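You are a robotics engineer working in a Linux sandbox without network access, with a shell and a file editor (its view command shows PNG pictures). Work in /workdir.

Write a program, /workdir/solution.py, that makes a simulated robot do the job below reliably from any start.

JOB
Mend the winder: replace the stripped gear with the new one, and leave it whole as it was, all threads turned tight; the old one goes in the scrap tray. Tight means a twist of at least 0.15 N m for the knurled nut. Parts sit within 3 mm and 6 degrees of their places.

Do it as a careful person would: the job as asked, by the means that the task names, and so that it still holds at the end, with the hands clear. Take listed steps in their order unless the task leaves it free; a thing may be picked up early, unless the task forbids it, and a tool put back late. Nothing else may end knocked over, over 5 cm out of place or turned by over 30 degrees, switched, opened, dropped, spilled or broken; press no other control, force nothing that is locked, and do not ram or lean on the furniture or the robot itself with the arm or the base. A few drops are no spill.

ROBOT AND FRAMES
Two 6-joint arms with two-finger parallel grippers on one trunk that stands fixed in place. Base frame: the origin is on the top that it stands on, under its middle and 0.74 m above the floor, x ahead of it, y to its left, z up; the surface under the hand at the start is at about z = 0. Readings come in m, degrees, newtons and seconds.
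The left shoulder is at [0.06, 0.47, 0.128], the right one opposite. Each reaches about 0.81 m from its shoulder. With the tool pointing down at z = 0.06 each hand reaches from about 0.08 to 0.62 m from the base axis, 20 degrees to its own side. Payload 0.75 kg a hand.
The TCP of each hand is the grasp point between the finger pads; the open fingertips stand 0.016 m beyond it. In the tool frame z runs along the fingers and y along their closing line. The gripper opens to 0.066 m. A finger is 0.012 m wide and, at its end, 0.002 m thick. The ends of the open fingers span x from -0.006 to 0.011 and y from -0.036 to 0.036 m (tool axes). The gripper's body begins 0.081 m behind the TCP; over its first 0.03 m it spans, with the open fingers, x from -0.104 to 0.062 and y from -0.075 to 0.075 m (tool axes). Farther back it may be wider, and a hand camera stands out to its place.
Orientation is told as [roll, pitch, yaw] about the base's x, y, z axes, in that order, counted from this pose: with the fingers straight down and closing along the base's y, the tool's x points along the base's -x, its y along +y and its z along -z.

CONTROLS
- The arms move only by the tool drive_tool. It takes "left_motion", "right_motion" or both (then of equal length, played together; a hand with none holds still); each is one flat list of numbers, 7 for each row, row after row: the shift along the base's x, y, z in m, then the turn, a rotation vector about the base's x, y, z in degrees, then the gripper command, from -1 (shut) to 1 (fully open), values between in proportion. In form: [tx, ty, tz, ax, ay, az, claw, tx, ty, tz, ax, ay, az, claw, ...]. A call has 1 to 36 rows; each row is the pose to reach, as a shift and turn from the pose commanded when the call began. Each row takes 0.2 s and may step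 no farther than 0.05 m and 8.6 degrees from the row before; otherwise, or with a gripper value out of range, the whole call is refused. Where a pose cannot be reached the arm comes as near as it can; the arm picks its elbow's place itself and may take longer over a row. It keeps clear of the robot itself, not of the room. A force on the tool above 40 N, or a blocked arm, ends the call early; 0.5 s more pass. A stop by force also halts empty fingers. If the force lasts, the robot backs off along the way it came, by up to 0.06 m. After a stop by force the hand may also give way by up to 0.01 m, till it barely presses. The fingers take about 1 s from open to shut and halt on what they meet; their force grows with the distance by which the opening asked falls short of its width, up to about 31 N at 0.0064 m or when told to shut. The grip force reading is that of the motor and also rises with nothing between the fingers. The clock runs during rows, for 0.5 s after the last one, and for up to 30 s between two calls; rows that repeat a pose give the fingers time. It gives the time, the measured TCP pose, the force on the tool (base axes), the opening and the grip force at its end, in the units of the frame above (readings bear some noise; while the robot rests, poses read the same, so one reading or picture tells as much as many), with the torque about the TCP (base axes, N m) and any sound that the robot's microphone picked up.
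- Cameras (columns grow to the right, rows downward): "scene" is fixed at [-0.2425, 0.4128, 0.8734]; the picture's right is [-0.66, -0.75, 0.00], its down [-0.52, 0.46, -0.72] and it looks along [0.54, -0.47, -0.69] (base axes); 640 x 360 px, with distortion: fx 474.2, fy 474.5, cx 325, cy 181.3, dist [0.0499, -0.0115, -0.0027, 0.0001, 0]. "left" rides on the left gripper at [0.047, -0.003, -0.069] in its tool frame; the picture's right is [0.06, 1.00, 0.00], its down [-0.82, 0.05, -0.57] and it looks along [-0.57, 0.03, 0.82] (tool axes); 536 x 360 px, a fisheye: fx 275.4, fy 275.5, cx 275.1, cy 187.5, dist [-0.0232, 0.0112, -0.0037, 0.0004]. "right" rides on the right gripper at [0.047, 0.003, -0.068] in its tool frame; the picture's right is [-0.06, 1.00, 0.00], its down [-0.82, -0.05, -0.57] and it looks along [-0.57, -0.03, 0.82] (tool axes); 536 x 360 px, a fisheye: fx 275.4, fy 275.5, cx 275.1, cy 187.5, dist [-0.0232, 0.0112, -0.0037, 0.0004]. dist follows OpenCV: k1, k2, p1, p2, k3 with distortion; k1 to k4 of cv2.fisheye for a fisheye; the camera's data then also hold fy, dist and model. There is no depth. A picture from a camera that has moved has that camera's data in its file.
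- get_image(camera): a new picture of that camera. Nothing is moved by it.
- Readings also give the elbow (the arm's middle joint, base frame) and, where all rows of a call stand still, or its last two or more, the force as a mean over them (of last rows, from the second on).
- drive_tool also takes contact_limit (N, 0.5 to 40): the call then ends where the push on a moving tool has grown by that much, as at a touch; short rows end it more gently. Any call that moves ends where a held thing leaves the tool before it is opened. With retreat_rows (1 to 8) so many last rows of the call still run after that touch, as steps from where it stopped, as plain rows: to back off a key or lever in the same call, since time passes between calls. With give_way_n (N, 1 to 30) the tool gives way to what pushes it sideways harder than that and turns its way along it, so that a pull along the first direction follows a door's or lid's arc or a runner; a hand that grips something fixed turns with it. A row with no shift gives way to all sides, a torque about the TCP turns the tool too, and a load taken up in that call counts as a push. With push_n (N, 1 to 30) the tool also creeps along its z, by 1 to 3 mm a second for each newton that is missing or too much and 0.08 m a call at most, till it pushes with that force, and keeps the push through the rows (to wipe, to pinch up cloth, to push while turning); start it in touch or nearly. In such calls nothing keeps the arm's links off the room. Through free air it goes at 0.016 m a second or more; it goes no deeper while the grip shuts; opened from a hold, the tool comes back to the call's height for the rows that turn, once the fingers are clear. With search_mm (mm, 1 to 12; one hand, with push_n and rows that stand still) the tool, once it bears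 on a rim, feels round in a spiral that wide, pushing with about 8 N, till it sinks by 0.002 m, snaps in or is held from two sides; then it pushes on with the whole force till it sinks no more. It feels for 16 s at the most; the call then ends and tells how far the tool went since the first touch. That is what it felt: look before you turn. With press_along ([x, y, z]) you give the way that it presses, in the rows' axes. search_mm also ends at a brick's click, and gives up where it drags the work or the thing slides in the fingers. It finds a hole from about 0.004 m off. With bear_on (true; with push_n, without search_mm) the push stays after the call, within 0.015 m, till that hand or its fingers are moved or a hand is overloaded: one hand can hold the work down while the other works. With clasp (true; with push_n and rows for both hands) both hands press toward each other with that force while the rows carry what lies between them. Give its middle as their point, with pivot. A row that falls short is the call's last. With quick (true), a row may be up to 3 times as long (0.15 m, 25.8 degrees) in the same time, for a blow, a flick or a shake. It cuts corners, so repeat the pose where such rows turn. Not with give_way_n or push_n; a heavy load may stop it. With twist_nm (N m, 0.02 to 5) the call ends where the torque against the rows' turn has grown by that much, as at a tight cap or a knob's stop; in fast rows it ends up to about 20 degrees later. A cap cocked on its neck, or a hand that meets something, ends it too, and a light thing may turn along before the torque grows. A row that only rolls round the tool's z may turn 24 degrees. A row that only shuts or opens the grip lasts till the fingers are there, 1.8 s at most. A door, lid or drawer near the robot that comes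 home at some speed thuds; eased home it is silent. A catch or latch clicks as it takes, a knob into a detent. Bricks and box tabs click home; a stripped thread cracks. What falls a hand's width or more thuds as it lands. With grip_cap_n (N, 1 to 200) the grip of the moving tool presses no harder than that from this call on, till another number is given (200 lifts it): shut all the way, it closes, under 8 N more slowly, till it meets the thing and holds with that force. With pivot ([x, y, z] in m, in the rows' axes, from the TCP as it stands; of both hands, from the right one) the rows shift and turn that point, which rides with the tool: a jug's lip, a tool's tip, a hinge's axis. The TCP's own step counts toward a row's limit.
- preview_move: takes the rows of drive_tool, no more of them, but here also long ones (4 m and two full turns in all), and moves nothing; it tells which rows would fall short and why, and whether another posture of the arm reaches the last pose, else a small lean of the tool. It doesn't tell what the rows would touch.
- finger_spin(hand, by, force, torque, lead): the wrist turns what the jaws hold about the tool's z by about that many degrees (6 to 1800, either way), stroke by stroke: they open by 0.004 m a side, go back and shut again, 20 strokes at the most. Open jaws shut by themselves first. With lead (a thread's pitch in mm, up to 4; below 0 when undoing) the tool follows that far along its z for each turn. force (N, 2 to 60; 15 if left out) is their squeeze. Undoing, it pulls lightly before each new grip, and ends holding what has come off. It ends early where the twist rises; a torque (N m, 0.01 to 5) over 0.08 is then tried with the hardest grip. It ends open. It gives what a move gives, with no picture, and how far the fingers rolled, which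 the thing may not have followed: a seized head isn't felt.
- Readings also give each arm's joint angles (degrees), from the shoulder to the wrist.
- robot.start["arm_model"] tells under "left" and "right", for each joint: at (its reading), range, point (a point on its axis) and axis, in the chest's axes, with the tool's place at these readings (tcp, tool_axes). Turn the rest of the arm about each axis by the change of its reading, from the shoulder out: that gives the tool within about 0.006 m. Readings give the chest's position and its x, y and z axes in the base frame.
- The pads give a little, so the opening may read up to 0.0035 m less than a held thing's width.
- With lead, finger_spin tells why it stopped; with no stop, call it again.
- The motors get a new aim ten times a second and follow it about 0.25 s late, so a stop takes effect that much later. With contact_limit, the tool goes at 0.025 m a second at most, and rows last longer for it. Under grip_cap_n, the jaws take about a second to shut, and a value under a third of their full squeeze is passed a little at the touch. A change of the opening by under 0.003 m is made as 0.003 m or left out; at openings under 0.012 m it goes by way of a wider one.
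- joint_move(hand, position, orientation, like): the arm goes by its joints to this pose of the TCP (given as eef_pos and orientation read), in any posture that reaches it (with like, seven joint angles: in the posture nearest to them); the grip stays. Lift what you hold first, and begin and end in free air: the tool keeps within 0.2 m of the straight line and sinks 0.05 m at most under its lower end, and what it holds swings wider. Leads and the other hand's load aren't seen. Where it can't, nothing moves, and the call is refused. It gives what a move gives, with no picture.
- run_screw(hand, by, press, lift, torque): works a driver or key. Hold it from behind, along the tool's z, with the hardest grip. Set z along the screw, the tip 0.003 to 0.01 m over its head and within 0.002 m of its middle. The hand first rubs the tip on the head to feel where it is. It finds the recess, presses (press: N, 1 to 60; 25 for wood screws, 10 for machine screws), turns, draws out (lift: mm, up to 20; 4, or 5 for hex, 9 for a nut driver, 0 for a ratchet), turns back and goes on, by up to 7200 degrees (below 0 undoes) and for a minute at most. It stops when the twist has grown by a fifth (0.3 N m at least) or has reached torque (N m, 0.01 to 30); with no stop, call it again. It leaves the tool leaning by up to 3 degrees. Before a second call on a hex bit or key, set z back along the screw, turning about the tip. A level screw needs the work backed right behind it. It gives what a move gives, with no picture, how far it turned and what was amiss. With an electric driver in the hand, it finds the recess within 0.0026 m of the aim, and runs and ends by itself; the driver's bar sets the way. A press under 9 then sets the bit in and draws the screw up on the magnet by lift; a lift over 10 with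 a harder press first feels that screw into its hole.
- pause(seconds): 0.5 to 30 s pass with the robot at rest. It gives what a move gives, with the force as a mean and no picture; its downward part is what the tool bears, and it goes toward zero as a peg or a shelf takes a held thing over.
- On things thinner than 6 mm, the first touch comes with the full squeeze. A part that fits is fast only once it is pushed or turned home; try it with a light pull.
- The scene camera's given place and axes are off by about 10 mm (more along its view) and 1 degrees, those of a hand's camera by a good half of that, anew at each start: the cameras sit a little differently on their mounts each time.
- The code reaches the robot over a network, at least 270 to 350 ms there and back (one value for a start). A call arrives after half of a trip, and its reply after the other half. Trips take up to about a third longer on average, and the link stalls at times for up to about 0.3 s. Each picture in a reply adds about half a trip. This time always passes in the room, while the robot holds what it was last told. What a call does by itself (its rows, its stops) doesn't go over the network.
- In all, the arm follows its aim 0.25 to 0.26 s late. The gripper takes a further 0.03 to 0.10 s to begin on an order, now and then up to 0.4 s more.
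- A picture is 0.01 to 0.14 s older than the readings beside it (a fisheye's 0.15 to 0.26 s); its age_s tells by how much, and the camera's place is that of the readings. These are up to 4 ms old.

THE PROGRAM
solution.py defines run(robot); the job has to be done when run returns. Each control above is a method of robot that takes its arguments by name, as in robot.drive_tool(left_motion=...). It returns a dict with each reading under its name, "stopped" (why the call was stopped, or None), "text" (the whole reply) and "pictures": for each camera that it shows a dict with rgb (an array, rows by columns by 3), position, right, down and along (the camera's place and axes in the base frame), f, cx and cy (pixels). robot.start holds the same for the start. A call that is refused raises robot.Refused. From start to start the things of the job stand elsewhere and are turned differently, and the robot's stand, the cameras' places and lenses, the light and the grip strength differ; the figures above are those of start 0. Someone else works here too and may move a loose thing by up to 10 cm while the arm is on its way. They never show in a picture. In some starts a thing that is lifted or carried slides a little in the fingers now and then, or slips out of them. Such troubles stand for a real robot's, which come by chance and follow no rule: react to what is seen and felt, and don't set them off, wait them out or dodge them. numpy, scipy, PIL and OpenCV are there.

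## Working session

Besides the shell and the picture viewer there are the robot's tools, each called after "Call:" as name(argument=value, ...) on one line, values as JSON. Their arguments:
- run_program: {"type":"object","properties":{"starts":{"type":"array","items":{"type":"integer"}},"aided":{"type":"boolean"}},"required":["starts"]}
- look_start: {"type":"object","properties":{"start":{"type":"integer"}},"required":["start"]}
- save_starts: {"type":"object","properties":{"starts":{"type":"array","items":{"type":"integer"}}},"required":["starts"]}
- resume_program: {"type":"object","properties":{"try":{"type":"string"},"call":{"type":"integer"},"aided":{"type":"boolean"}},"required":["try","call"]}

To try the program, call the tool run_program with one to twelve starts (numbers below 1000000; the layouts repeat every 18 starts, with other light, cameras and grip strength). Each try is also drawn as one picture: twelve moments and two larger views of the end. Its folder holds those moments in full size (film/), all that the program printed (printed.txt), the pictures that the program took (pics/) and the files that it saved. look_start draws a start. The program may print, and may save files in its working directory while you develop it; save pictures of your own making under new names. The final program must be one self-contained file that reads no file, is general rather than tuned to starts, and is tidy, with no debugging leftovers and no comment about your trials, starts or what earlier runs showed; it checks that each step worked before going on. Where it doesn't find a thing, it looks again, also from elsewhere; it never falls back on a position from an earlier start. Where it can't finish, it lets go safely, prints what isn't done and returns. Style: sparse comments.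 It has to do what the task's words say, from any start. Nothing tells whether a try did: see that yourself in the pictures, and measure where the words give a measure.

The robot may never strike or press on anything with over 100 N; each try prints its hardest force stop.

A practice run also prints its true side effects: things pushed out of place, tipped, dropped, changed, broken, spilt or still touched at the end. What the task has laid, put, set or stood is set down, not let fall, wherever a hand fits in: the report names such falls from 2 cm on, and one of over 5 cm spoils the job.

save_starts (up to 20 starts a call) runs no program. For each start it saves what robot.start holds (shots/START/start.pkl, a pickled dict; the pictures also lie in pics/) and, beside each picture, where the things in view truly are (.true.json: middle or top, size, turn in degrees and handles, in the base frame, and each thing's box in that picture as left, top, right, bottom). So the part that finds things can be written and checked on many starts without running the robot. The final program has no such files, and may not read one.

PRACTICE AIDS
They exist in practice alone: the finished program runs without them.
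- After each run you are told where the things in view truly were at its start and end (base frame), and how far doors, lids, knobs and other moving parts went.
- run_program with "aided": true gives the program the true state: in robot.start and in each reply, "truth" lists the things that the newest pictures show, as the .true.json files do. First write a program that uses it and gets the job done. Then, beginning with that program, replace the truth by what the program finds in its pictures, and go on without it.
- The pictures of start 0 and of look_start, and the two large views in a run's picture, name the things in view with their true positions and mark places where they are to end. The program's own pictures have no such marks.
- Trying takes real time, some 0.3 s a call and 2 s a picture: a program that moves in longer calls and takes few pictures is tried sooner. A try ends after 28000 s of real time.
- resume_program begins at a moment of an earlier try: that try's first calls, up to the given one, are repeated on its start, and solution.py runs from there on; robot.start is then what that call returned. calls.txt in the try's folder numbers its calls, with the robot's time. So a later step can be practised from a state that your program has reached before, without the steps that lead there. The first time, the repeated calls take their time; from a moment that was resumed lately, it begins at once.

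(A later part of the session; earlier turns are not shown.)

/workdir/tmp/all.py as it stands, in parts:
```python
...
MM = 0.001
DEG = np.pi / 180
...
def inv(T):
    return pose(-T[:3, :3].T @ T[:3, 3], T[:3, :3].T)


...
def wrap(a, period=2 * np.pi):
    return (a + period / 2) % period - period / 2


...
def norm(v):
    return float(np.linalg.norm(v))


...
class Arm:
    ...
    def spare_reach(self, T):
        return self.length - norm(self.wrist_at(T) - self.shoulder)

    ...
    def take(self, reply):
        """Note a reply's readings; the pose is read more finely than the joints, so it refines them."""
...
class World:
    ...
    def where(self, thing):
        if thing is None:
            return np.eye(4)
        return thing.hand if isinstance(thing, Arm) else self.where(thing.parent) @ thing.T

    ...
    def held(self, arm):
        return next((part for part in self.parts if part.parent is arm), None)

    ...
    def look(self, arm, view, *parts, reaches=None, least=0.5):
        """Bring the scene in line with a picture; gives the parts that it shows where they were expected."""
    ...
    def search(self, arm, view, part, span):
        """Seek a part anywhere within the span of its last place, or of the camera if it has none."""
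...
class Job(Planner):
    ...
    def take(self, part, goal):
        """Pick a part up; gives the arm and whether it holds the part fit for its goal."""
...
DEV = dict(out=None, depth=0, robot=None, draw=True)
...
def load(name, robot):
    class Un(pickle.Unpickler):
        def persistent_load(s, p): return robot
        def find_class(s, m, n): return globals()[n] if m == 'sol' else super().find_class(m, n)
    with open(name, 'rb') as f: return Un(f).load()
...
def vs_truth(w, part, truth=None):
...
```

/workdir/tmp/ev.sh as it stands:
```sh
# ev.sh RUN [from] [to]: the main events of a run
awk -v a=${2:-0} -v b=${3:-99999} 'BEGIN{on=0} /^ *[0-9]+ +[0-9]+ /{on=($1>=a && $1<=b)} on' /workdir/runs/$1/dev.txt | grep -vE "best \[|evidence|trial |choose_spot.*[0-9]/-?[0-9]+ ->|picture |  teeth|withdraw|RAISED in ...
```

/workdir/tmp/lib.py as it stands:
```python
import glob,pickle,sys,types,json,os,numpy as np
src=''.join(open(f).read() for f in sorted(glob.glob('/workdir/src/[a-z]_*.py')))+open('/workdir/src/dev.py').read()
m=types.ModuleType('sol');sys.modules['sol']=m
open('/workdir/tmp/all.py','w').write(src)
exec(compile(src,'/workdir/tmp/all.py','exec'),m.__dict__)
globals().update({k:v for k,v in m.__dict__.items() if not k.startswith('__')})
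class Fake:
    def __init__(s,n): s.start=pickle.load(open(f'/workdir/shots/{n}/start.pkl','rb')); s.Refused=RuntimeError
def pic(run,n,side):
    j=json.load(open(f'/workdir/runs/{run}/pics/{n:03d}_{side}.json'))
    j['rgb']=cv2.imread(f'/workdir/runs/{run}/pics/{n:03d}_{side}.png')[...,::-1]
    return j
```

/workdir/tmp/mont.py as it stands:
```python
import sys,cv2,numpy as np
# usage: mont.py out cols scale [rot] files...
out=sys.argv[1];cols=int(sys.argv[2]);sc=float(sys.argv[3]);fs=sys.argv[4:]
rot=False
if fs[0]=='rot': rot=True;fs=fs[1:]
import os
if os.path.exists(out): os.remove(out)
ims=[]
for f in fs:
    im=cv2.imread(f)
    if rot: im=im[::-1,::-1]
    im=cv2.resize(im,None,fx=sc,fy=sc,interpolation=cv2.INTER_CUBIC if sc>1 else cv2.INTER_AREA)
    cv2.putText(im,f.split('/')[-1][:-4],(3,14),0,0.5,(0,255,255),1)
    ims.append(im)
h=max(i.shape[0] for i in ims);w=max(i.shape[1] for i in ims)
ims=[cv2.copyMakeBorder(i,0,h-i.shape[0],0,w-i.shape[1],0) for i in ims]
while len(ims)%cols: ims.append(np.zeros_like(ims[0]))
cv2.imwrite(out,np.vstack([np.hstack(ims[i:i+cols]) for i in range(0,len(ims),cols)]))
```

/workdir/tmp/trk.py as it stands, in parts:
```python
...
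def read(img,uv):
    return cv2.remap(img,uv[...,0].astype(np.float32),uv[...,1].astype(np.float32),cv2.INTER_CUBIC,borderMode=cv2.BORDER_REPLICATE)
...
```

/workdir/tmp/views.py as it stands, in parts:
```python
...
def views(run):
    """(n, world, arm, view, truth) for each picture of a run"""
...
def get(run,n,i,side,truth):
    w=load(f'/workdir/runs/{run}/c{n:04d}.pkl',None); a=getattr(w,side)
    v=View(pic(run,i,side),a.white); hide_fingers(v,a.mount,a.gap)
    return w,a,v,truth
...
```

```bash
cd /workdir; cat > tmp/nutlow.py <<'E'
from views import *
import re
class R0: n=0;clock=0;truth=None;winder=None
DEV['robot']=R0
for run in sys.argv[2:]:
    V=views(run);log={n:(name,k,r) for n,name,k,r in load(f'/workdir/runs/{run}/log.pkl',None)}
    txt=open(f'/workdir/runs/{run}/dev.txt').read();out=[]
    for m in re.finditer(r'^ *(\d+) +\d+ +lower (\w+) .* -> (\w+)',txt,re.M):
        n=int(m[1]);k=max(j for j in V if j<n)
        w,a,v,truth=get(*V[k]);p=w.held(a)
        if p is None or sys.argv[1] not in p.name or norm((inv(w.winder.T)@w.where(p)-p.home)[:2,3])>.01: continue
        if out and out[-1][0]==k: continue
        w.look(a,v,p);e=np.array(re.search(r'err \[(.*?)\]',vs_truth(w,p,truth))[1].split(),float);s=''
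        for j in range(k,n+1):
            if j>k: a.take(log[j][2])
            d=(inv(w.winder.T)@w.where(p)-p.home)[:3,3]/MM
            s+=' (%.1f,%.1f,%.0f F%.0f)'%(*d,a.borne)
        out.append((k,'%s %d %s e(%.1f,%.1f,%.1f) reach %.0f%s'%(run[9:],k,m[3][0],*e,a.spare_reach(a.hand)/MM,s)))
    print('\n'.join(o for _,o in out[:int(os.environ.get('N',99))]))
E
PYTHONPATH=$PYTHONPATH:tmp python tmp/nutlow.py nut 017_start43 017_start39 017_start40 017_start41 017_start48 017_start51 017_start36 | cut -c1-200
```

```text
43 228 F e(1.1,1.1,-0.8) reach 6 (-0.2,0.4,16 F-0) (-2.3,1.3,13 F4) (-1.9,0.7,13 F2) (-3.3,1.6,12 F9)
43 233 F e(0.2,1.3,-0.8) reach 12 (-1.6,0.1,12 F0) (0.4,-0.0,16 F-1) (-1.2,0.3,12 F3) (-1.9,0.5,12 F4) (-3.5,0.8,13 F7) (-4.2,1.0,13 F6) (-5.1,1.3,12 F11)
43 241 F e(0.3,1.4,-0.6) reach 20 (-1.4,0.3,13 F0) (-0.4,-0.7,15 F-2) (-1.8,-0.4,13 F3) (-3.0,0.1,13 F8) (-3.7,0.5,13 F9)
43 247 F e(0.3,1.4,-0.6) reach 20 (-0.2,-0.2,14 F-1) (-1.1,0.1,13 F2) (-1.6,0.1,13 F9)
43 251 F e(-0.0,1.2,-0.8) reach 23 (0.4,0.0,15 F-1) (-1.0,0.5,13 F7) (-2.2,0.5,13 F6) (-3.4,0.7,13 F14)
43 256 F e(0.4,0.7,-0.5) reach 21 (-0.4,0.0,15 F-1) (-1.2,-0.0,13 F6) (-2.4,0.1,13 F8) (-2.9,0.3,13 F14)
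43 282 F e(0.4,0.3,0.1) reach 6 (-0.3,1.1,14 F-1) (-0.4,0.9,13 F3) (-0.4,0.8,13 F5) (-1.4,0.9,12 F9)
43 287 F e(0.6,0.1,0.5) reach 7 (-1.0,0.4,13 F1) (-0.5,-0.6,16 F-2) (-0.5,0.4,12 F3) (-0.5,0.5,12 F5) (-0.6,0.6,12 F6) (-2.7,1.2,9 F10)
43 318 F e(0.3,0.3,-0.1) reach 7 (-0.1,0.0,16 F-1) (-0.4,0.4,13 F3) (-0.4,0.7,13 F6) (-0.2,0.8,12 F4) (-0.4,0.7,12 F11)
43 324 F e(-0.3,-0.1,-0.1) reach 9 (0.2,0.0,12 F-1) (-0.5,0.0,18 F-2) (-0.7,-0.1,13 F2) (-1.0,0.6,13 F7) (-0.7,0.7,12 F6) (-0.6,0.8,12 F8)
43 331 F e(0.3,-0.5,0.5) reach 8 (-0.5,0.2,13 F1) (-0.3,-0.7,15 F-2) (-0.3,0.0,12 F4) (-0.2,0.1,12 F4) (-0.2,0.1,12 F6) (-0.0,0.1,12 F11)
43 338 F e(0.2,-0.6,0.2) reach 6 (-0.6,0.1,14 F-0) (-0.8,0.1,13 F3) (-0.9,0.1,13 F6) (-0.6,0.3,13 F6) (-0.9,0.4,12 F12)
43 344 F e(0.6,-0.2,0.8) reach 5 (-1.0,0.1,13 F-0) (-0.2,0.2,15 F-1) (-0.5,0.5,12 F2) (-0.5,0.5,12 F5) (-0.6,0.6,12 F9)
43 350 F e(0.5,-0.0,0.4) reach 7 (-1.1,0.3,15 F-0) (-0.8,-0.1,13 F2) (-0.8,-0.0,13 F5) (-0.8,0.2,13 F6) (-0.7,0.3,13 F12)
43 376 F e(-0.3,0.8,-0.9) reach 7 (-0.6,0.5,16 F-1) (-1.1,0.6,13 F3) (-0.9,0.7,13 F6) (-0.3,0.5,12 F5) (-0.8,0.5,11 F11)
43 382 T e(0.3,0.6,-0.8) reach 6 (-0.0,0.4,11 F-0) (-1.1,0.3,16 F0) (-0.1,0.6,11 F3) (-0.1,0.9,11 F6) (0.0,1.1,11 F6) (-0.1,1.2,5 F8)
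43 473 T e(0.8,0.5,-1.9) reach 179 (0.1,-0.4,14 F-0) (0.0,0.0,7 F1)
39 222 F e(0.5,-1.0,-0.1) reach 40 (1.6,-0.7,13 F-1) (0.3,0.1,18 F-1) (0.2,0.7,12 F6) (0.2,0.9,11 F13)
39 231 T e(-0.7,1.4,-0.7) reach 44 (-0.2,1.0,16 F-0) (-0.2,1.1,17 F-1) (-0.5,0.4,6 F1)
39 276 T e(0.4,0.4,1.3) reach 177 (-1.3,0.7,15 F0) (-0.5,0.2,16 F1) (-0.1,-0.2,7 F4)
40 229 T e(0.5,-0.5,-0.3) reach 70 (0.6,0.1,15 F-0) (0.2,0.0,8 F0)
40 311 T e(0.4,0.7,-2.1) reach 254 (-0.5,0.1,16 F0) (0.1,0.2,7 F1)
41 260 T e(1.7,0.3,0.7) reach 81 (0.5,-0.7,14 F-1) (1.5,-0.0,11 F0) (1.7,0.3,6 F6)
41 309 T e(0.4,-1.3,-0.9) reach 221 (-0.6,-0.4,15 F-1) (0.5,-0.6,7 F3)
48 278 T e(0.3,-1.0,0.8) reach 46 (0.4,0.4,15 F0) (1.1,-0.6,7 F4)
48 322 T e(0.4,-0.2,-0.4) reach 178 (1.1,0.7,15 F-1) (0.5,0.4,15 F-0) (0.1,-0.8,6 F1)
51 251 T e(-0.3,0.6,0.0) reach 54 (-0.7,-0.8,15 F-1) (0.6,-0.5,15 F-1) (0.5,-0.6,6 F4)
51 311 T e(0.1,-0.6,-0.6) reach 195 (-0.9,-0.7,16 F-1) (-0.2,0.6,16 F0) (-0.4,-0.3,6 F2)
36 224 T e(-1.0,0.5,0.0) reach 107 (-0.5,0.5,15 F-1) (0.6,0.2,6 F3)
36 270 T e(-0.1,0.5,3.2) reach 215 (0.2,0.4,16 F-1) (0.3,0.3,9 F8)
```

```bash
cd /workdir; sh tmp/ev.sh 017_start43 224 260 150 | grep -vE "^ *[0-9]+ [0-9]+ look" | cut -c1-130; sh tmp/ev.sh 017_start43 314 334 150 | grep -vE "^ *[0-9]+ [0-9]+ look" | cut -c1-130
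```

```text
 crank nut: true [-32.5 -98.3 22. ] yaw 1 tilt 0 | err [0.1 -2.6 2.1] yaw -38.5 tilt 0.2
 224 456 put_on right crank nut
 225 461 travel right [426.6 -3.5 94.1]/42 hand [426.8 -6.9 91.7]/42 lean 4.0 j7 11 Fz -0.5 gap 24.4
 crank nut: true [-101.9 38.6 77. ] yaw 23 tilt 3 | err [0.4 0.5 -0.3] yaw -38.8 tilt 3.3
 crank nut: true [-106.9 32.3 73. ] yaw 24 tilt 3 | err [1.1 1.1 -0.8] yaw -39.1 tilt 3.5
 228 463 align [426.5 -3.4 83.7]/42 0.001 True -> 0.0006353 miss [-0.1 0.5 -0.8]
 231 469 lower right [426.5 -3.4 75.2]/42 0.07721 -> False hand [428.7 -1.8 80.3]/41 lean 4.5 j7 11 Fz 9.0 gap 24.4
 crank nut: true [-107.8 31.9 69. ] yaw 21 tilt 2 | err [0.2 1.3 -0.8] yaw -35.9 tilt 1.2
 234 473 align [426.1 -3.9 83.8]/42 0.001 True -> 0.002258 miss [0.2 0.4 -0.4]
 239 482 lower right [426.1 -3.9 75.3]/42 0.07732 -> False hand [428.7 -0.2 80.5]/42 lean 6.7 j7 11 Fz 11.4 gap 24.4
 crank nut: true [-107.8 31.9 69. ] yaw 21 tilt 2 | err [0.3 1.4 -0.6] yaw -35.8 tilt 1.3
 242 486 align [425.8 -4.3 83.5]/42 0.001 True -> 0.002051 miss [0.5 -0.6 0.2]
 245 491 lower right [425.8 -4.3 75. ]/42 0.07704 -> False hand [427.3 -1.6 80.8]/42 lean 8.5 j7 11 Fz 8.8 gap 24.4
 crank nut: true [-106.5 31.4 70. ] yaw 21 tilt 1 | err [0.3 1.4 -0.6] yaw -36.3 tilt 0.2
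 247 493 align [425.7 -4.3 83.5]/42 0.001 True -> 0.001021 miss [0.1 -0.3 2. ]
 249 497 lower right [425.7 -4.3 75. ]/42 0.07698 -> False hand [426.2 -3.3 80.6]/41 lean 8.0 j7 11 Fz 8.8 gap 24.4
 crank nut: true [-105.6 31.8 72. ] yaw 21 tilt 1 | err [-0. 1.2 -0.8] yaw -35.9 tilt 0.5
 251 498 align [425.8 -4.5 83.4]/42 0.001 True -> 0.0003642 miss [0.1 0.3 0.2]
 254 504 lower right [425.8 -4.5 74.9]/42 0.07687 -> False hand [427.4 -2.2 80.6]/41 lean 9.1 j7 11 Fz 14.1 gap 24.4
 crank nut: true [-106.9 32.3 71. ] yaw 21 tilt 1 | err [0.4 0.7 -0.5] yaw -35.9 tilt 0.5
 256 506 align [425.8 -4.5 83.3]/42 0.001 True -> 0.0005894 miss [-0.2 -0.4 0.9]
 259 512 lower right [425.8 -4.5 74.8]/42 0.07685 -> False hand [427. -2.3 80.6]/41 lean 8.6 j7 11 Fz 13.8 gap 24.4
 259 512 free_hands 
 crank nut: true [-104.9 35.3 88. ] yaw -20 tilt 4 | err [-0.4 -0.8 -1.6] yaw -24.8 tilt 4.5
 crank nut: true [-106.2 35.8 73. ] yaw -21 tilt 4 | err [0.3 0.1 0.1] yaw -24.2 tilt 3.7
 317 599 align [426.5 -6.3 83.2]/59 0.001 True -> 0.003101 miss [0.5 0. 1.4]
 crank nut: true [-106. 32.7 72. ] yaw -21 tilt 3 | err [0.3 0.3 -0.1] yaw -23.9 tilt 3.5
 318 599 align [426.5 -6.6 83.3]/59 0.001 True -> 0.0005624 miss [0.3 0.4 -0.4]
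 322 607 lower right [426.6 -6.5 74.8]/59 0.0768 -> False hand [426.9 -7. 79.7]/59 lean 3.3 j7 -7 Fz 10.9 gap 24.2
 crank nut: true [-105. 33.1 68. ] yaw -22 tilt 1 | err [-0.3 -0.1 -0.1] yaw -23.0 tilt 3.4
 325 611 align [426.9 -6.3 83.1]/59 0.001 True -> 0.001963 miss [0.2 0.1 -2.1]
 329 618 lower right [426.9 -6.3 74.6]/59 0.07663 -> False hand [427.3 -6.8 79.9]/59 lean 4.0 j7 -8 Fz 8.2 gap 24.2
 crank nut: true [-106.3 33.6 68. ] yaw -22 tilt 1 | err [0.3 -0.5 0.5] yaw -22.9 tilt 4.3
 332 622 align [427.3 -6.4 83. ]/59 0.001 True -> 0.001461 miss [0.9 -0. 0.3]
```

```bash
cd /workdir; sh tmp/ev.sh 017_start43 376 470 150 | grep -vE "^ *[0-9]+ [0-9]+ look" | cut -c1-140
```

```text
 crank nut: true [-106. 32.7 73. ] yaw -23 tilt 3 | err [-0.3 0.8 -0.9] yaw -22.0 tilt 3.2
 376 689 align [425.9 -4.1 84. ]/60 0.001 True -> 0.0005189 miss [-0.3 0.1 -0.8]
 380 696 lower right [425.9 -4.1 75.5]/60 0.07751 -> False hand [426.2 -4.2 79.4]/59 lean 3.9 j7 -7 Fz 10.6 gap 24.4
 crank nut: true [-106. 32.7 68. ] yaw -24 tilt 2 | err [0.3 0.6 -0.8] yaw -21.4 tilt 2.9
 383 700 align [426. -3.5 83.6]/60 0.001 True -> 0.002152 miss [-0.3 -0.5 -0.7]
 387 708 lower right [426.1 -3.5 75.1]/60 0.07714 -> True hand [426.8 -4.2 73.4]/60 lean 3.2 j7 -8 Fz 8.4 gap 24.4
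 391 714 lower right [426.1 -3.4 73.1]/60 0.06815 6 6 -> False hand [426.9 -4.3 73.4]/60 lean 3.4 j7 -8 Fz 8.5 gap 24.2
 crank nut: true [-105. 33.1 62. ] yaw -23 tilt 0 | err [0.3 0.6 -0. ] yaw -22.2 tilt 2.9
 393 715 tighten right crank nut
 crank nut: true [-105. 33.1 62. ] yaw -23 tilt 0 | err [-0.3 -0.2 0. ] yaw 23.0 tilt 0.0
 396 721 align [426. -5.7 75.2]/-149 -> 0.002407 miss [-0.2 -0.2 -3.8]
 397 723 align [426. -5.7 75.2]/-149 -> 0.001939 miss [-0.5 -0.3 -4. ]
 398 725 align [426. -5.7 75.2]/-149 -> 0.002063 miss [-0. -0.4 -5.6]
 398 725 RAISED in set_round the hand does not settle round the crank nut
 398 725 RAISED in tighten the hand does not settle round the crank nut
 398 725 free_hands 
 400 727 jaws 0.0412 hand [426.9 -4.5 88. ]/-149 lean 3.2 j7 -159 Fz -0.5 gap 41.2
 401 729 choose_spot right crank nut [0. 0. 20.]/5 -> [0.241,[260. -25. 0.]/-30] tilt 0
 401 729 choose_grip crank nut None -> [right,,[0. 0. 20.]/5,False] lean 0
 403 741 travel right [425.1 -6. 103.2]/-108 0.0414 hand [423.2 -7.5 99.4]/-108 lean 3.1 j7 160 Fz -0.7 gap 41.2
 crank nut: true [-105. 33.1 62. ] yaw -23 tilt 0 | err [0. 0. 0.] yaw 23.0 tilt 0.0
 crank nut: true [-105. 33.1 62. ] yaw -23 tilt 0 | err [-0.1 0.1 0.1] yaw 23.0 tilt 0.0
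 407 747 align [425.2 -5.9 75.2]/-108 -> 0.002218 miss [0.1 0.5 4.5]
 407 747 tighten right crank nut
 crank nut: true [-105. 33.1 62. ] yaw -23 tilt 0 | err [-0.1 -0. -0.2] yaw 23.0 tilt 0.0
 410 753 align [425.4 -5. 75.1]/-148 -> 0.002711 miss [-0.3 0.3 -1.3]
 410 753 set_round right crank nut -> 0.005931 out 7
 crank nut: true [-105. 33.1 61. ] yaw 19 tilt 0 | err [-0.1 -0.1 -0.4] yaw -19.0 tilt 0.0
 413 763 align [425.4 -5.3 74.3]/-148 -> 0.001078 miss [1. 0.4 0.5]
 413 763 set_round right crank nut -> 0.004741 out 6
 crank nut: true [-105. 33.1 60. ] yaw 50 tilt 0 | err [-0.2 -0.1 -0.1] yaw -50.0 tilt 0.0
 416 774 align [425.3 -5.4 73.8]/-148 -> 0.001122 miss [-0.9 -0. -1.3]
 416 774 set_round right crank nut -> 0.00402 out 5
 crank nut: true [-105. 33.1 59. ] yaw 82 tilt 0 | err [-0.2 -0.2 0.2] yaw -82.0 tilt 0.0
 420 786 align [425.5 -5.3 73.3]/-148 -> 0.002837 miss [-0.4 0.6 0.3]
 420 786 set_round right crank nut -> 0.003314 out 4
 crank nut: true [-105. 33.1 58. ] yaw 114 tilt 0 | err [-0.2 -0.1 0.3] yaw -114.0 tilt 0.0
 424 797 align [425.6 -5.3 72.7]/-148 -> 0.001394 miss [-0.6 -0.7 -2.6]
 424 797 set_round right crank nut -> 0.002395 out 3
 crank nut: true [-105. 33.1 58. ] yaw 152 tilt 0 | err [-0.3 -0.1 -0.6] yaw -152.0 tilt 0.0
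 428 809 align [425.4 -5.2 72. ]/-148 -> 0.001498 miss [-0.2 0.1 0.2]
 428 809 set_round right crank nut -> 0.001459 out 2
 crank nut: true [-105. 33.1 57. ] yaw -162 tilt 0 | err [-0.1 -0.1 -0.6] yaw 162.0 tilt 0.0
 432 820 align [425.4 -4.9 71.3]/-148 -> 0.002014 miss [-0.6 -0. -2.5]
 432 820 set_round right crank nut -> 0.0005063 out 1
 433 849 !! finger_spin {'hand': 'right', 'by': 720, 'force': 20, 'torque': 0.24, 'lead': 1} ['fingers rolled: 231.0', 'strokes: 3', 'stoppe
 433 849 spin 0.24 -> True hand [422.4 -0.7 67.6]/7 lean 4.0 j7 46 Fz 2.6 gap 65.5
 crank nut: true [-105. 33.1 56. ] yaw -46 tilt 0 | err [-0.7 -0.1 1. ] yaw 46.0 tilt 0.0
 435 851 align [426. -4.6 71.7]/7 -> 0.00604 miss [-3.9 5.1 0.9]
 436 853 align [426. -4.6 71.7]/7 -> 0.006467 miss [1.7 2. 3. ]
 437 854 align [426. -4.6 71.7]/7 -> 0.003054 miss [0.5 0.9 -2.9]
 437 854 RAISED in set_round the hand does not settle round the crank nut
 437 854 RAISED in tighten the hand does not settle round the crank nut
 437 854 free_hands 
 439 857 jaws 0.066 hand [424.9 -6.1 74.9]/7 lean 2.9 j7 45 Fz -0.6 gap 66.0
 440 859 choose_spot right crank nut [0. 0. 20.]/19 -> [0.2304,[260. -25. 0.]/-60] tilt 0
 440 859 choose_grip crank nut None -> [right,,[0. 0. 20.]/19,False] lean 0
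 441 864 travel right [424.9 -4.8 98.1]/-93 0.0414 hand [423. -6.9 92.5]/-93 lean 3.0 j7 145 Fz 0.9 gap 41.9
 crank nut: true [-105. 33.1 56. ] yaw -46 tilt 0 | err [-0.2 0.5 0.6] yaw 46.0 tilt 0.0
 crank nut: true [-105. 33.1 56. ] yaw -46 tilt 0 | err [-0.1 0.8 -0. ] yaw 46.0 tilt 0.0
 445 869 align [425.6 -5.6 69. ]/-93 -> 0.001074 miss [-0.8 -0.2 0.5]
 445 869 tighten right crank nut
 crank nut: true [-105. 33.1 56. ] yaw -46 tilt 0 | err [-0.1 -0.2 -0. ] yaw 46.0 tilt 0.0
 448 876 align [425.7 -4.9 71. ]/-148 -> 0.002257 miss [-0.1 0.4 1.1]
 448 876 set_round right crank nut -> 6.98e-05 out 1
 449 893 !! finger_spin {'hand': 'right', 'by': 720, 'force': 20, 'torque': 0.24, 'lead': 1} ['fingers rolled: 60.0', 'strokes: 2', 'stopped
 449 893 spin 0.24 -> True hand [431.9 -13.9 70.2]/138 lean 3.2 j7 -86 Fz -1.1 gap 38.4
 crank nut: true [-105. 33.1 56. ] yaw -52 tilt 0 | err [-0.4 -0.2 -0.6] yaw 52.0 tilt 0.0
 451 896 align [425.1 -6. 71. ]/138 -> 0.01142 miss [-0.8 0.1 1.9]
 451 896 set_round right crank nut -> -0.0004522 out 1
 452 898 ===== 10 fit the cone nut
 452 898 take cone nut [292.5 -147.8 49. ]/-113
 452 898 choose_grip cone nut [292.5 -147.8 49. ]/-113 -> [right,,[0. 0. 20.]/-135,True] lean 0
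 453 901 travel right [140.4 -176. 47.9]/75 0.0414 hand [137.8 -178.6 48.2]/75 lean 0.2 j7 0 Fz 0.0 gap 41.4
 cone nut: true [231.8 -186.7 7. ] yaw -22 tilt 0 | err [-68.8 25. -0.1] yaw -14.8 tilt 0.2
 454 901 -> False true [231.8 -186.7 7. ] yaw -22 tilt 0 | err [-68.8 25. -0.1] yaw -14.8 tilt 0.2
 454 901 free_hands 
 456 905 jaws 0.0414 hand [138.1 -178.2 48.4]/75 lean 0.2 j7 0 Fz -0.7 gap 41.4
 457 907 find cone nut
 458 909 travel right [135.6 -190.9 220. ]/75 0.066 hand [135.1 -189.5 220.8]/75 lean 0.3 j7 1 Fz 0.2 gap 66.0
 winder: abs err [6.4 4.9] yaw 0.1 true [350. -95.] -112
 cone nut: true [231.8 -186.7 7. ] yaw -22 tilt 0 | err [1.6 -1. -5.4] yaw 133.8 tilt 2.5
 459 909 -> True true [231.8 -186.7 7. ] yaw -22 tilt 0 | err [1.6 -1. -5.4] yaw 133.8 tilt 2.5
 460 914 travel right [106.2 -248.2 71. ]/131 0.066 hand [106.9 -244.9 71.4]/131 lean 0.1 j7 -52 Fz -0.1 gap 66.0
 winder: abs err [6.7 4.7] yaw 0.1 true [350. -95.] -112
 cone nut: true [231.8 -186.7 7. ] yaw -22 tilt 0 | err [1.5 -0.6 -0.1] yaw 133.9 tilt 0.2
 461 914 -> True true [231.8 -186.7 7. ] yaw -22 tilt 0 | err [1.5 -0.6 -0.1] yaw 133.9 tilt 0.2
 461 914 take cone nut [297.3 -149.4 49. ]/-112
 461 914 choose_grip cone nut [297.3 -149.4 49. ]/-112 -> [right,,[0. 0. 20.]/81,True] lean 0
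 462 919 travel right [95.7 -236.8 47.8]/81 0.0414 hand [96.8 -236.2 49.2]/81 lean 0.3 j7 0 Fz -0.1 gap 40.9
 cone nut: true [231.8 -186.7 7. ] yaw -22 tilt 0 | err [1.1 -0.6 0. ] yaw 133.9 tilt 0.3
 cone nut: true [231.8 -186.7 7. ] yaw -22 tilt 0 | err [1.1 -1.1 -0.1] yaw 133.9 tilt 0.7
 465 922 align [95.6 -236.2 20. ]/81 -> 0.001091 miss [-1. 0.3 0.1]
 466 924 jaws 0 hand [96.5 -235.3 20.3]/81 lean 0.3 j7 0 Fz -0.4 gap 24.6
 cone nut: true [231.8 -186.7 7. ] yaw -23 tilt 0 | err [0.6 -0.4 0.2] yaw 134.9 tilt 0.5
 cone nut: true [229.6 -186.6 24. ] yaw -23 tilt 0 | err [1.3 -0.5 -0.8] yaw 135.0 tilt 0.3
 469 927 put_on right cone nut
 470 932 travel right [297.6 -148.9 95.3]/59 hand [298.1 -148.8 96. ]/59 lean 0.3 j7 -5 Fz 0.5 gap 24.6
```

```bash
cd /workdir; python tmp/seg.py 017 'put_on \w+ new gear' | sed -E 's/w\.00/w1/g' | cut -c1-1100
```

```text
36 |163 w.90 t0.3,-1.4,102.0/-67 e1.1,0.1,-2.5 |165 w.88 t3.1,-0.7,87.0/-68 e0.8,0.3,-2.5 al1.2 LOWER(T z91.2 F0.3) |168 w.76 t2.2,-0.2,56.0/-67 e0.3,-0.6,-2.0 al2.0 LOWER(T z61.4 F1.5) |172 w.74 t3.6,0.1,42.0/-66 e0.3,-0.5,-1.4 al1.1 LOWER(T z46.5 F1.2) LOWER(F z43.4 F8.1) |178 w.70 t3.6,0.1,32.0/-66 e0.9,-0.8,-1.8 |181 w.82 t3.6,0.1,31.0/-66 e0.6,-0.6,-2.7
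38 |165 w.90 t0.8,-2.7,109.0/-33 e0.7,-0.0,-1.8 |167 w.95 t0.4,-1.4,86.0/-33 e1.8,0.2,-1.6 al1.7 LOWER(T z87.3 F0.2) |172 w.88 t0.9,-0.5,55.0/-33 e1.8,0.2,-1.6 al1.9 LOWER(T z60.8 F1.3) |176 w.83 t2.7,0.8,42.0/-33 e0.7,-0.6,-1.5 al0.9 LOWER(T z45.3 F-0.5) LOWER(F z43.5 F7.2) |181 w.81 t3.6,0.3,31.0/-33 e1.2,-0.1,-1.4 |184 w.88 t3.6,0.3,31.0/-33 e-0.4,-0.4,-2.7
39 |157 w.85 t-2.7,-0.9,110.0/-66 e2.1,0.7,-0.5 |159 w.86 t1.4,-1.8,85.0/-66 e1.6,-0.0,-1.7 al2.2 LOWER(T z91.1 F0.5) |163 w.84 t0.9,-2.7,54.0/-66 e1.6,0.8,-1.4 al3.0 |165 w.91 t1.3,0.5,58.0/-66 e1.9,1.1,-1.7 al1.6 LOWER(T z65.1 F3.0) |169 w.78 t2.2,0.0,42.0/-66 e1.8,0.1,-0.7 al1.1 LOWER(T z49.7 F-0.1) LOWER(F z44.6 F10.4) |176 w.69 t2.2,0.0,31.0/-66 e0.8,-0.1,0.1 |179 w.85 t2.2,0.0,31.0/-66 e0.4,-0.1,-2.3
40 |163 w.82 t-3.0,-2.9,108.0/15 e0.6,1.8,-1.7 |165 w.83 t1.7,1.0,85.0/15 e-0.0,2.1,-0.9 al3.4 |167 w.83 t1.1,-4.0,84.0/12 e0.4,1.9,-1.3 al3.1 |169 w.84 t2.7,-0.7,81.0/15 e-0.3,1.6,-0.6 al3.0 LOWER(T z90.7 F0.7) |173 w.82 t2.4,-2.1,56.0/15 e0.6,1.5,-1.1 al1.3 LOWER(T z62. F1.4) |177 w.79 t2.7,-0.7,42.0/15 e0.7,1.3,-0.8 al0.9 LOWER(T z48.1 F1.1) LOWER(F z44.5 F8.6) |182 w.82 t2.7,-0.7,31.0/15 e1.3,1.1,-1.5 |185 w.81 t2.7,-0.7,31.0/15 e0.8,0.8,-2.2
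41 |173 w.43 t-1.5,2.6,99.0/-33 e4.4,-2.6,-4.2 |173 w.11 RAISED put_on the winder is not where it should be
41 |201 w.90 t1.7,1.0,95.0/66 e-0.4,-0.7,-2.0 |203 w.88 t1.7,1.0,90.0/65 e-0.4,-0.5,-2.0 al2.0 LOWER(T z94.6 F0.8) |207 w.83 t3.1,0.6,60.0/65 e-0.0,-0.7,-1.7 al0.7 LOWER(T z64.7 F0.8) |210 w.79 t3.1,0.6,45.0/66 e-0.4,-0.9,-1.9 al0.7 LOWER(T z50. F1.2) LOWER(F z44.5 F7.9) |215 w.74 t3.1,0.6,31.0/65 e-0.5,-0.8,-1.7 |218 w.85 t3.1,0.6,31.0/65 e-0.4,-0.5,-2.7
42 |167 w.83 t7.1,2.6,95.0/48 e-0.7,0.1,-0.9 |169 w.83 t5.0,0.7,85.0/49 e-1.8,-0.3,-0.5 al1.0 LOWER(T z93.5 F1.1) |172 w.76 t4.0,-0.2,58.0/49 e-1.8,0.3,-1.3 al0.7 LOWER(T z65.1 F1.5) |175 w.73 t3.0,-0.2,45.0/49 e-1.5,-0.2,-0.4 al2.3 LOWER(T z46.9 F0.9) LOWER(F z44.7 F9.3) |183 w.59 t2.0,-0.1,31.0/50 e-2.7,1.4,-1.3 |186 w.81 t2.0,-0.1,31.0/50 e-0.1,-0.4,-2.0
43 |163 w.83 t-1.9,-0.7,103.0/-19 e-0.3,1.4,-0.7 |165 w.85 t1.1,-2.8,81.0/-21 e1.1,1.2,-0.8 al3.5 |167 w.84 t0.9,0.4,85.0/-17 e0.2,1.0,-1.5 al2.7 |169 w.86 t3.4,-3.0,86.0/-20 e0.5,1.2,-1.3 al2.0 LOWER(T z91.1 F0.7) |173 w.83 t2.2,-0.2,58.0/-17 e1.0,1.5,-0.4 al1.4 LOWER(T z65.1 F2.9) |177 w.74 t2.6,-1.1,42.0/-17 e1.6,1.8,-0.6 al1.5 LOWER(T z47.8 F1.3) LOWER(F z45.1 F7.3) |183 w.79 t3.2,0.2,31.0/-17 e1.9,1.4,-1.7 |186 w.77 t3.2,0.2,31.0/-17 e0.9,0.6,-2.1
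48 |158 w.86 t3.5,3.7,97.0/33 e-2.0,-1.6,-1.0 |160 w.82 t5.0,0.4,87.0/33 e-1.6,-1.1,-0.9 al0.8 LOWER(T z92.5 F1.2) |163 w.72 t6.4,0.7,58.0/33 e-0.0,-0.6,0.2 al3.2 |165 w.75 t6.7,-0.6,56.0/34 e-0.3,0.2,0.1 al3.5 |167 w.71 t5.8,-0.1,55.0/34 e0.9,-0.5,0.7 al3.9 LOWER(T z61.1 F1.1) |171 w.75 t2.8,0.6,42.0/32 e-0.4,-0.2,-0.3 al0.6 LOWER(F z53.2 F9.3) |174 w.76 t2.8,0.6,41.0/33 e-0.6,-0.4,0.4 al1.0 LOWER(F z53. F15.8) |178 w.75 t3.6,0.1,43.0/37 e-0.8,-0.5,-0.3 al0.6 LOWER(F z54.7 F13.8) |181 w.74 t2.2,-0.2,42.0/41 e0.1,-0.5,-0.2 al1.2 LOWER(F z55.3 F16.3) |185 w.76 t2.2,-0.2,43.0/45 e-0.3,-1.1,-0.7 al1.7 LOWER(F z56.6 F15.4) |189 w.74 t2.2,-0.2,44.0/48 e-1.0,-1.2,-0.9 al2.3 LOWER(F z58.5 F14.1) RAISED put_on the new gear does not go on
48 |214 w.83 t2.4,2.0,99.0/0 e-2.1,-0.0,-1.5 |216 w.84 t5.0,0.4,87.0/1 e-2.1,-0.6,-1.7 al0.4 LOWER(T z92.4 F1.0) |219 w.76 t6.9,1.6,57.0/1 e-1.2,-0.5,-1.4 al3.1 |221 w.73 t5.0,0.4,57.0/1 e-1.1,0.2,-1.3 al1.3 LOWER(T z65.2 F2.4) |225 w.69 t2.8,0.6,45.0/1 e-0.8,-0.5,-2.0 al1.2 LOWER(T z46.6 F1.4) LOWER(F z44.4 F6.9) |232 w.66 t2.2,-0.2,31.0/2 e-1.0,0.0,-1.2 |235 w.80 t2.8,0.6,31.0/2 e-0.8,-0.1,-2.8
51 |159 w.37 t-3.8,-5.9,100.0/0 e5.7,4.0,-8.8 |159 w.41 RAISED put_on the winder is not where it should be
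51 |186 w.91 t2.0,2.3,97.0/0 e-0.7,-0.3,-2.0 |188 w.90 t2.8,0.2,89.0/0 e-0.8,-0.2,-2.2 al1.0 LOWER(T z91.4 F0.8) |191 w.81 t4.2,0.3,57.0/1 e-1.3,0.1,-2.1 al1.1 LOWER(T z63.3 F2.4) |195 w.77 t3.6,-0.5,43.0/0 e-1.2,0.3,-1.6 al0.8 LOWER(T z47.1 F0.7) LOWER(F z43.2 F10.0) |200 w.72 t2.8,0.2,31.0/-1 e-1.0,-0.5,-1.9 |203 w.87 t2.2,-0.6,31.0/0 e0.1,0.3,-3.0
53 |179 w.92 t1.6,4.7,108.0/-65 e0.9,-0.3,-1.9 |181 w.81 t2.8,-0.5,84.0/-66 e1.4,-0.3,-0.2 al2.0 LOWER(T z93.2 F0.1) |185 w.76 t-0.3,2.2,56.0/-66 e1.2,-0.5,-1.3 al2.8 |187 w.76 t1.9,2.5,55.0/-65 e0.5,-0.5,-0.9 al2.7 |189 w.79 t4.2,-0.8,61.0/-66 e0.7,-0.3,-1.3 al2.6 LOWER(T z61.5 F0.9) |193 w.76 t2.8,-0.5,42.0/-66 e0.8,0.0,-1.7 al1.1 LOWER(T z46.3 F1.2) LOWER(F z43.2 F8.6) |198 w.78 t3.6,0.0,31.0/-66 e0.4,-0.7,-1.4 |201 w.72 t3.6,0.0,31.0/-66 e-0.2,-0.5,-2.2
```

```bash
cd /workdir; cat > tmp/gy.py <<'E'
from lib import *
for run in sys.argv[1:]:
    last={};out=[]
    for n,name,k,r in load(f'/workdir/runs/{run}/log.pkl',None):
        T={t['name']:t for t in r.get('truth') or []}
        if 'yarn winder' not in T: continue
        for g in ('crank gear','spindle gear'):
            if g in T:
                y=wrap((T[g]['yaw']-T['yarn winder']['yaw'])*DEG)/DEG
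                if abs(y-last.get(g,0))>1.4: out.append('%d:%s%.0f'%(n,g[0],y));last[g]=y
    print(run,' '.join(out))
E
PYTHONPATH=$PYTHONPATH:tmp python tmp/gy.py $(ls runs | grep ^017_); sh tmp/ev.sh 017_start48 135 192 150 | grep -vE "^ *[0-9]+ [0-9]+ look" | cut -c1-130; python tmp/mont.py tmp/a.png 2 0.6 runs/017_start48/s0171.jpg runs/017_start48/s0174.jpg runs/017_start48/s0189.jpg runs/017_start48/s0225.jpg
```

```text
017_start36 
017_start37 
017_start38 
017_start39 
017_start40 385:s2
017_start41 
017_start42 
017_start43 
017_start45 
017_start48 182:s-2 186:s-4 193:s-7 230:s-5
017_start51 407:s-2
017_start53 
 old gear: true [2.8 0.6 31. ] yaw 0 tilt 0 | err [-1.2 -0.4 -1.1] yaw -0.6 tilt 1.4
 old gear: true [2.2 -0.2 90. ] yaw 0 tilt 0 | err [-1.9 -0.2 -1.2] yaw -0.8 tilt 1.3
 137 316 discard right old gear
 138 320 travel right [260.1 -310.9 82.7]/32 hand [262.3 -309.2 83.8]/32 lean 1.5 j7 7 Fz -0.1 gap 16.7
 scrap tray: true [150.9 160.4 18. ] yaw 53 tilt 0 | err [0. -0.8 -3. ] yaw -0.2 tilt 0.6
 140 323 travel right [264.1 -302.3 43.1]/32 hand [264.9 -300.7 44.6]/32 lean 1.1 j7 9 Fz 1.0 gap 16.7
 old gear: true [150.4 159.5 34. ] yaw -14 tilt 1 | err [-1.2 -1. -3.8] yaw -1.2 tilt 0.1
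 143 328 lower right [263.9 -302.4 27.4]/32 0.01343 7 7 -> False hand [263.2 -302. 27.3]/32 lean 1.3 j7 9 Fz 13.3 gap 16.7
 145 330 jaws 0.0347 hand [263.2 -301.9 27.5]/32 lean 1.3 j7 9 Fz -0.1 gap 34.3
 old gear: true [152.6 159.3 17. ] yaw -15 tilt 0 | err [-0.5 -0.3 -3.3] yaw -0.1 tilt 0.3
 147 332 ===== 7 fit the new gear
 147 332 take new gear [307.2 -88.5 18. ]/-148
 147 332 choose_spot left new gear [0. 0. 27.]/-60 -> [0.145,[275. 50. 0.]/0] tilt 0
 147 332 choose_grip new gear [307.2 -88.5 18. ]/-148 -> [right,,[-1.5 -3.7 25.9]/67,True] lean 30
 148 338 travel right [267.4 169.4 62.2]/72 0.0346 hand [267.3 170.6 63. ]/72 lean 29.6 j7 2 Fz 0.7 gap 34.3
 new gear: true [-103.9 -241.7 17. ] yaw 57 tilt 0 | err [1.4 -3.3 -3.2] yaw -0.6 tilt 0.9
 new gear: true [-105.8 -242.9 17. ] yaw 57 tilt 0 | err [1.1 -2.8 -3.2] yaw -0.3 tilt 0.8
 152 343 align [269.1 173.4 27.2]/74 -> 0.002823 miss [1.6 -1.6 -1.7]
 153 344 jaws 0 hand [267.7 174.6 28.8]/74 lean 29.7 j7 -0 Fz 0.6 gap 16.7
 new gear: true [-106. -245.1 17. ] yaw 57 tilt 0 | err [0.9 -2.9 -3.1] yaw -0.3 tilt 0.6
 new gear: true [-104.9 -243.4 28. ] yaw 56 tilt 1 | err [0.7 -3.4 -3.8] yaw 0.2 tilt 1.2
 156 347 put_on right new gear
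 157 352 travel right [303.8 -92.4 111.6]/50 hand [304.9 -93.8 109.1]/50 lean 29.8 j7 18 Fz 0.0 gap 16.7
 new gear: true [3.5 3.7 97. ] yaw 33 tilt 0 | err [-2. -1.6 -1. ] yaw -0.8 tilt 1.1
 new gear: true [5. 0.4 87. ] yaw 33 tilt 1 | err [-1.6 -1.1 -0.9] yaw 0.1 tilt 0.3
 160 354 align [303.8 -93. 101.1]/51 0.001 True -> 0.0008324 miss [0.7 -0.4 -0.1]
 161 356 lower right [303.8 -93. 92.6]/51 0.09457 -> True hand [302.3 -93.6 92.5]/51 lean 30.7 j7 18 Fz 1.2 gap 16.7
 new gear: true [6.4 0.7 58. ] yaw 33 tilt 1 | err [-0. -0.6 0.2] yaw -0.9 tilt 0.9
 164 360 align [304.6 -91.9 71. ]/51 0.001 False -> 0.003183 miss [2.8 1.4 0.9]
 new gear: true [6.7 -0.6 56. ] yaw 34 tilt 1 | err [-0.3 0.2 0.1] yaw -1.0 tilt 0.3
 166 362 align [304.8 -91.4 70.8]/51 0.001 False -> 0.00349 miss [2.6 1.2 1.3]
 new gear: true [5.8 -0.1 55. ] yaw 34 tilt 1 | err [0.9 -0.5 0.7] yaw 0.1 tilt 0.3
 168 364 align [305.7 -91.1 70.8]/50 0.001 False -> 0.00392 miss [1. 1.2 0.6]
 169 366 lower right [305.7 -91.1 62.3]/50 0.06432 -> True hand [305.5 -91.5 61.1]/50 lean 30.1 j7 18 Fz 1.1 gap 16.7
 new gear: true [2.8 0.6 42. ] yaw 32 tilt 1 | err [-0.4 -0.2 -0.3] yaw 0.5 tilt 1.5
 171 368 align [304.9 -91.1 55.9]/51 0.001 False -> 0.0006181 miss [-0.6 -0.2 0.3]
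 172 370 lower right [304.9 -91.1 47.4]/51 0.04944 -> False hand [305.6 -90.5 53.2]/50 lean 30.5 j7 22 Fz 9.3 gap 16.7
 new gear: true [2.8 0.6 41. ] yaw 33 tilt 1 | err [-0.6 -0.4 0.4] yaw -0.6 tilt 0.5
 174 371 align [304.6 -90.6 56.1]/51 0.001 False -> 0.001018 miss [-0.9 -0.4 0.6]
 176 375 lower right [304.6 -90.6 47.6]/51 0.04957 -> False hand [305.6 -89.8 53. ]/51 lean 30.4 j7 21 Fz 15.8 gap 16.7
 new gear: true [3.6 0.1 43. ] yaw 37 tilt 1 | err [-0.8 -0.5 -0.3] yaw 0.5 tilt 0.2
 178 376 align [305.4 -90.7 56. ]/54 0.001 False -> 0.000626 miss [0.1 -0.5 -0.7]
 179 379 lower right [305.4 -90.7 47.5]/54 0.04949 -> False hand [305.6 -90. 54.7]/54 lean 30.7 j7 13 Fz 13.8 gap 16.7
 new gear: true [2.2 -0.2 42. ] yaw 41 tilt 0 | err [0.1 -0.5 -0.2] yaw -0.6 tilt 0.8
 182 382 align [305.8 -91.2 56. ]/59 0.001 False -> 0.001175 miss [-0.1 -0.9 0.1]
 183 384 lower right [305.8 -91.2 47.5]/59 0.04953 -> False hand [305.9 -90.2 55.3]/59 lean 30.2 j7 -0 Fz 16.3 gap 16.7
 new gear: true [2.2 -0.2 43. ] yaw 45 tilt 1 | err [-0.3 -1.1 -0.7] yaw 0.5 tilt 0.2
 186 387 align [305.9 -92. 56.5]/62 0.001 False -> 0.001684 miss [0.1 -1.6 -0.6]
 187 389 lower right [305.9 -92. 48. ]/62 0.04996 -> False hand [306.2 -90.3 56.6]/62 lean 30.8 j7 -8 Fz 15.4 gap 16.7
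 new gear: true [2.2 -0.2 44. ] yaw 48 tilt 1 | err [-1. -1.2 -0.9] yaw -0.1 tilt 1.1
 190 392 align [305.8 -93.2 57.1]/67 0.001 False -> 0.002263 miss [-1. -2.2 -1.7]
 191 394 lower right [305.8 -93.2 48.6]/67 0.05057 -> False hand [307.1 -91.1 58.5]/66 lean 31.8 j7 -24 Fz 14.1 gap 16.7
 191 394 free_hands 
```

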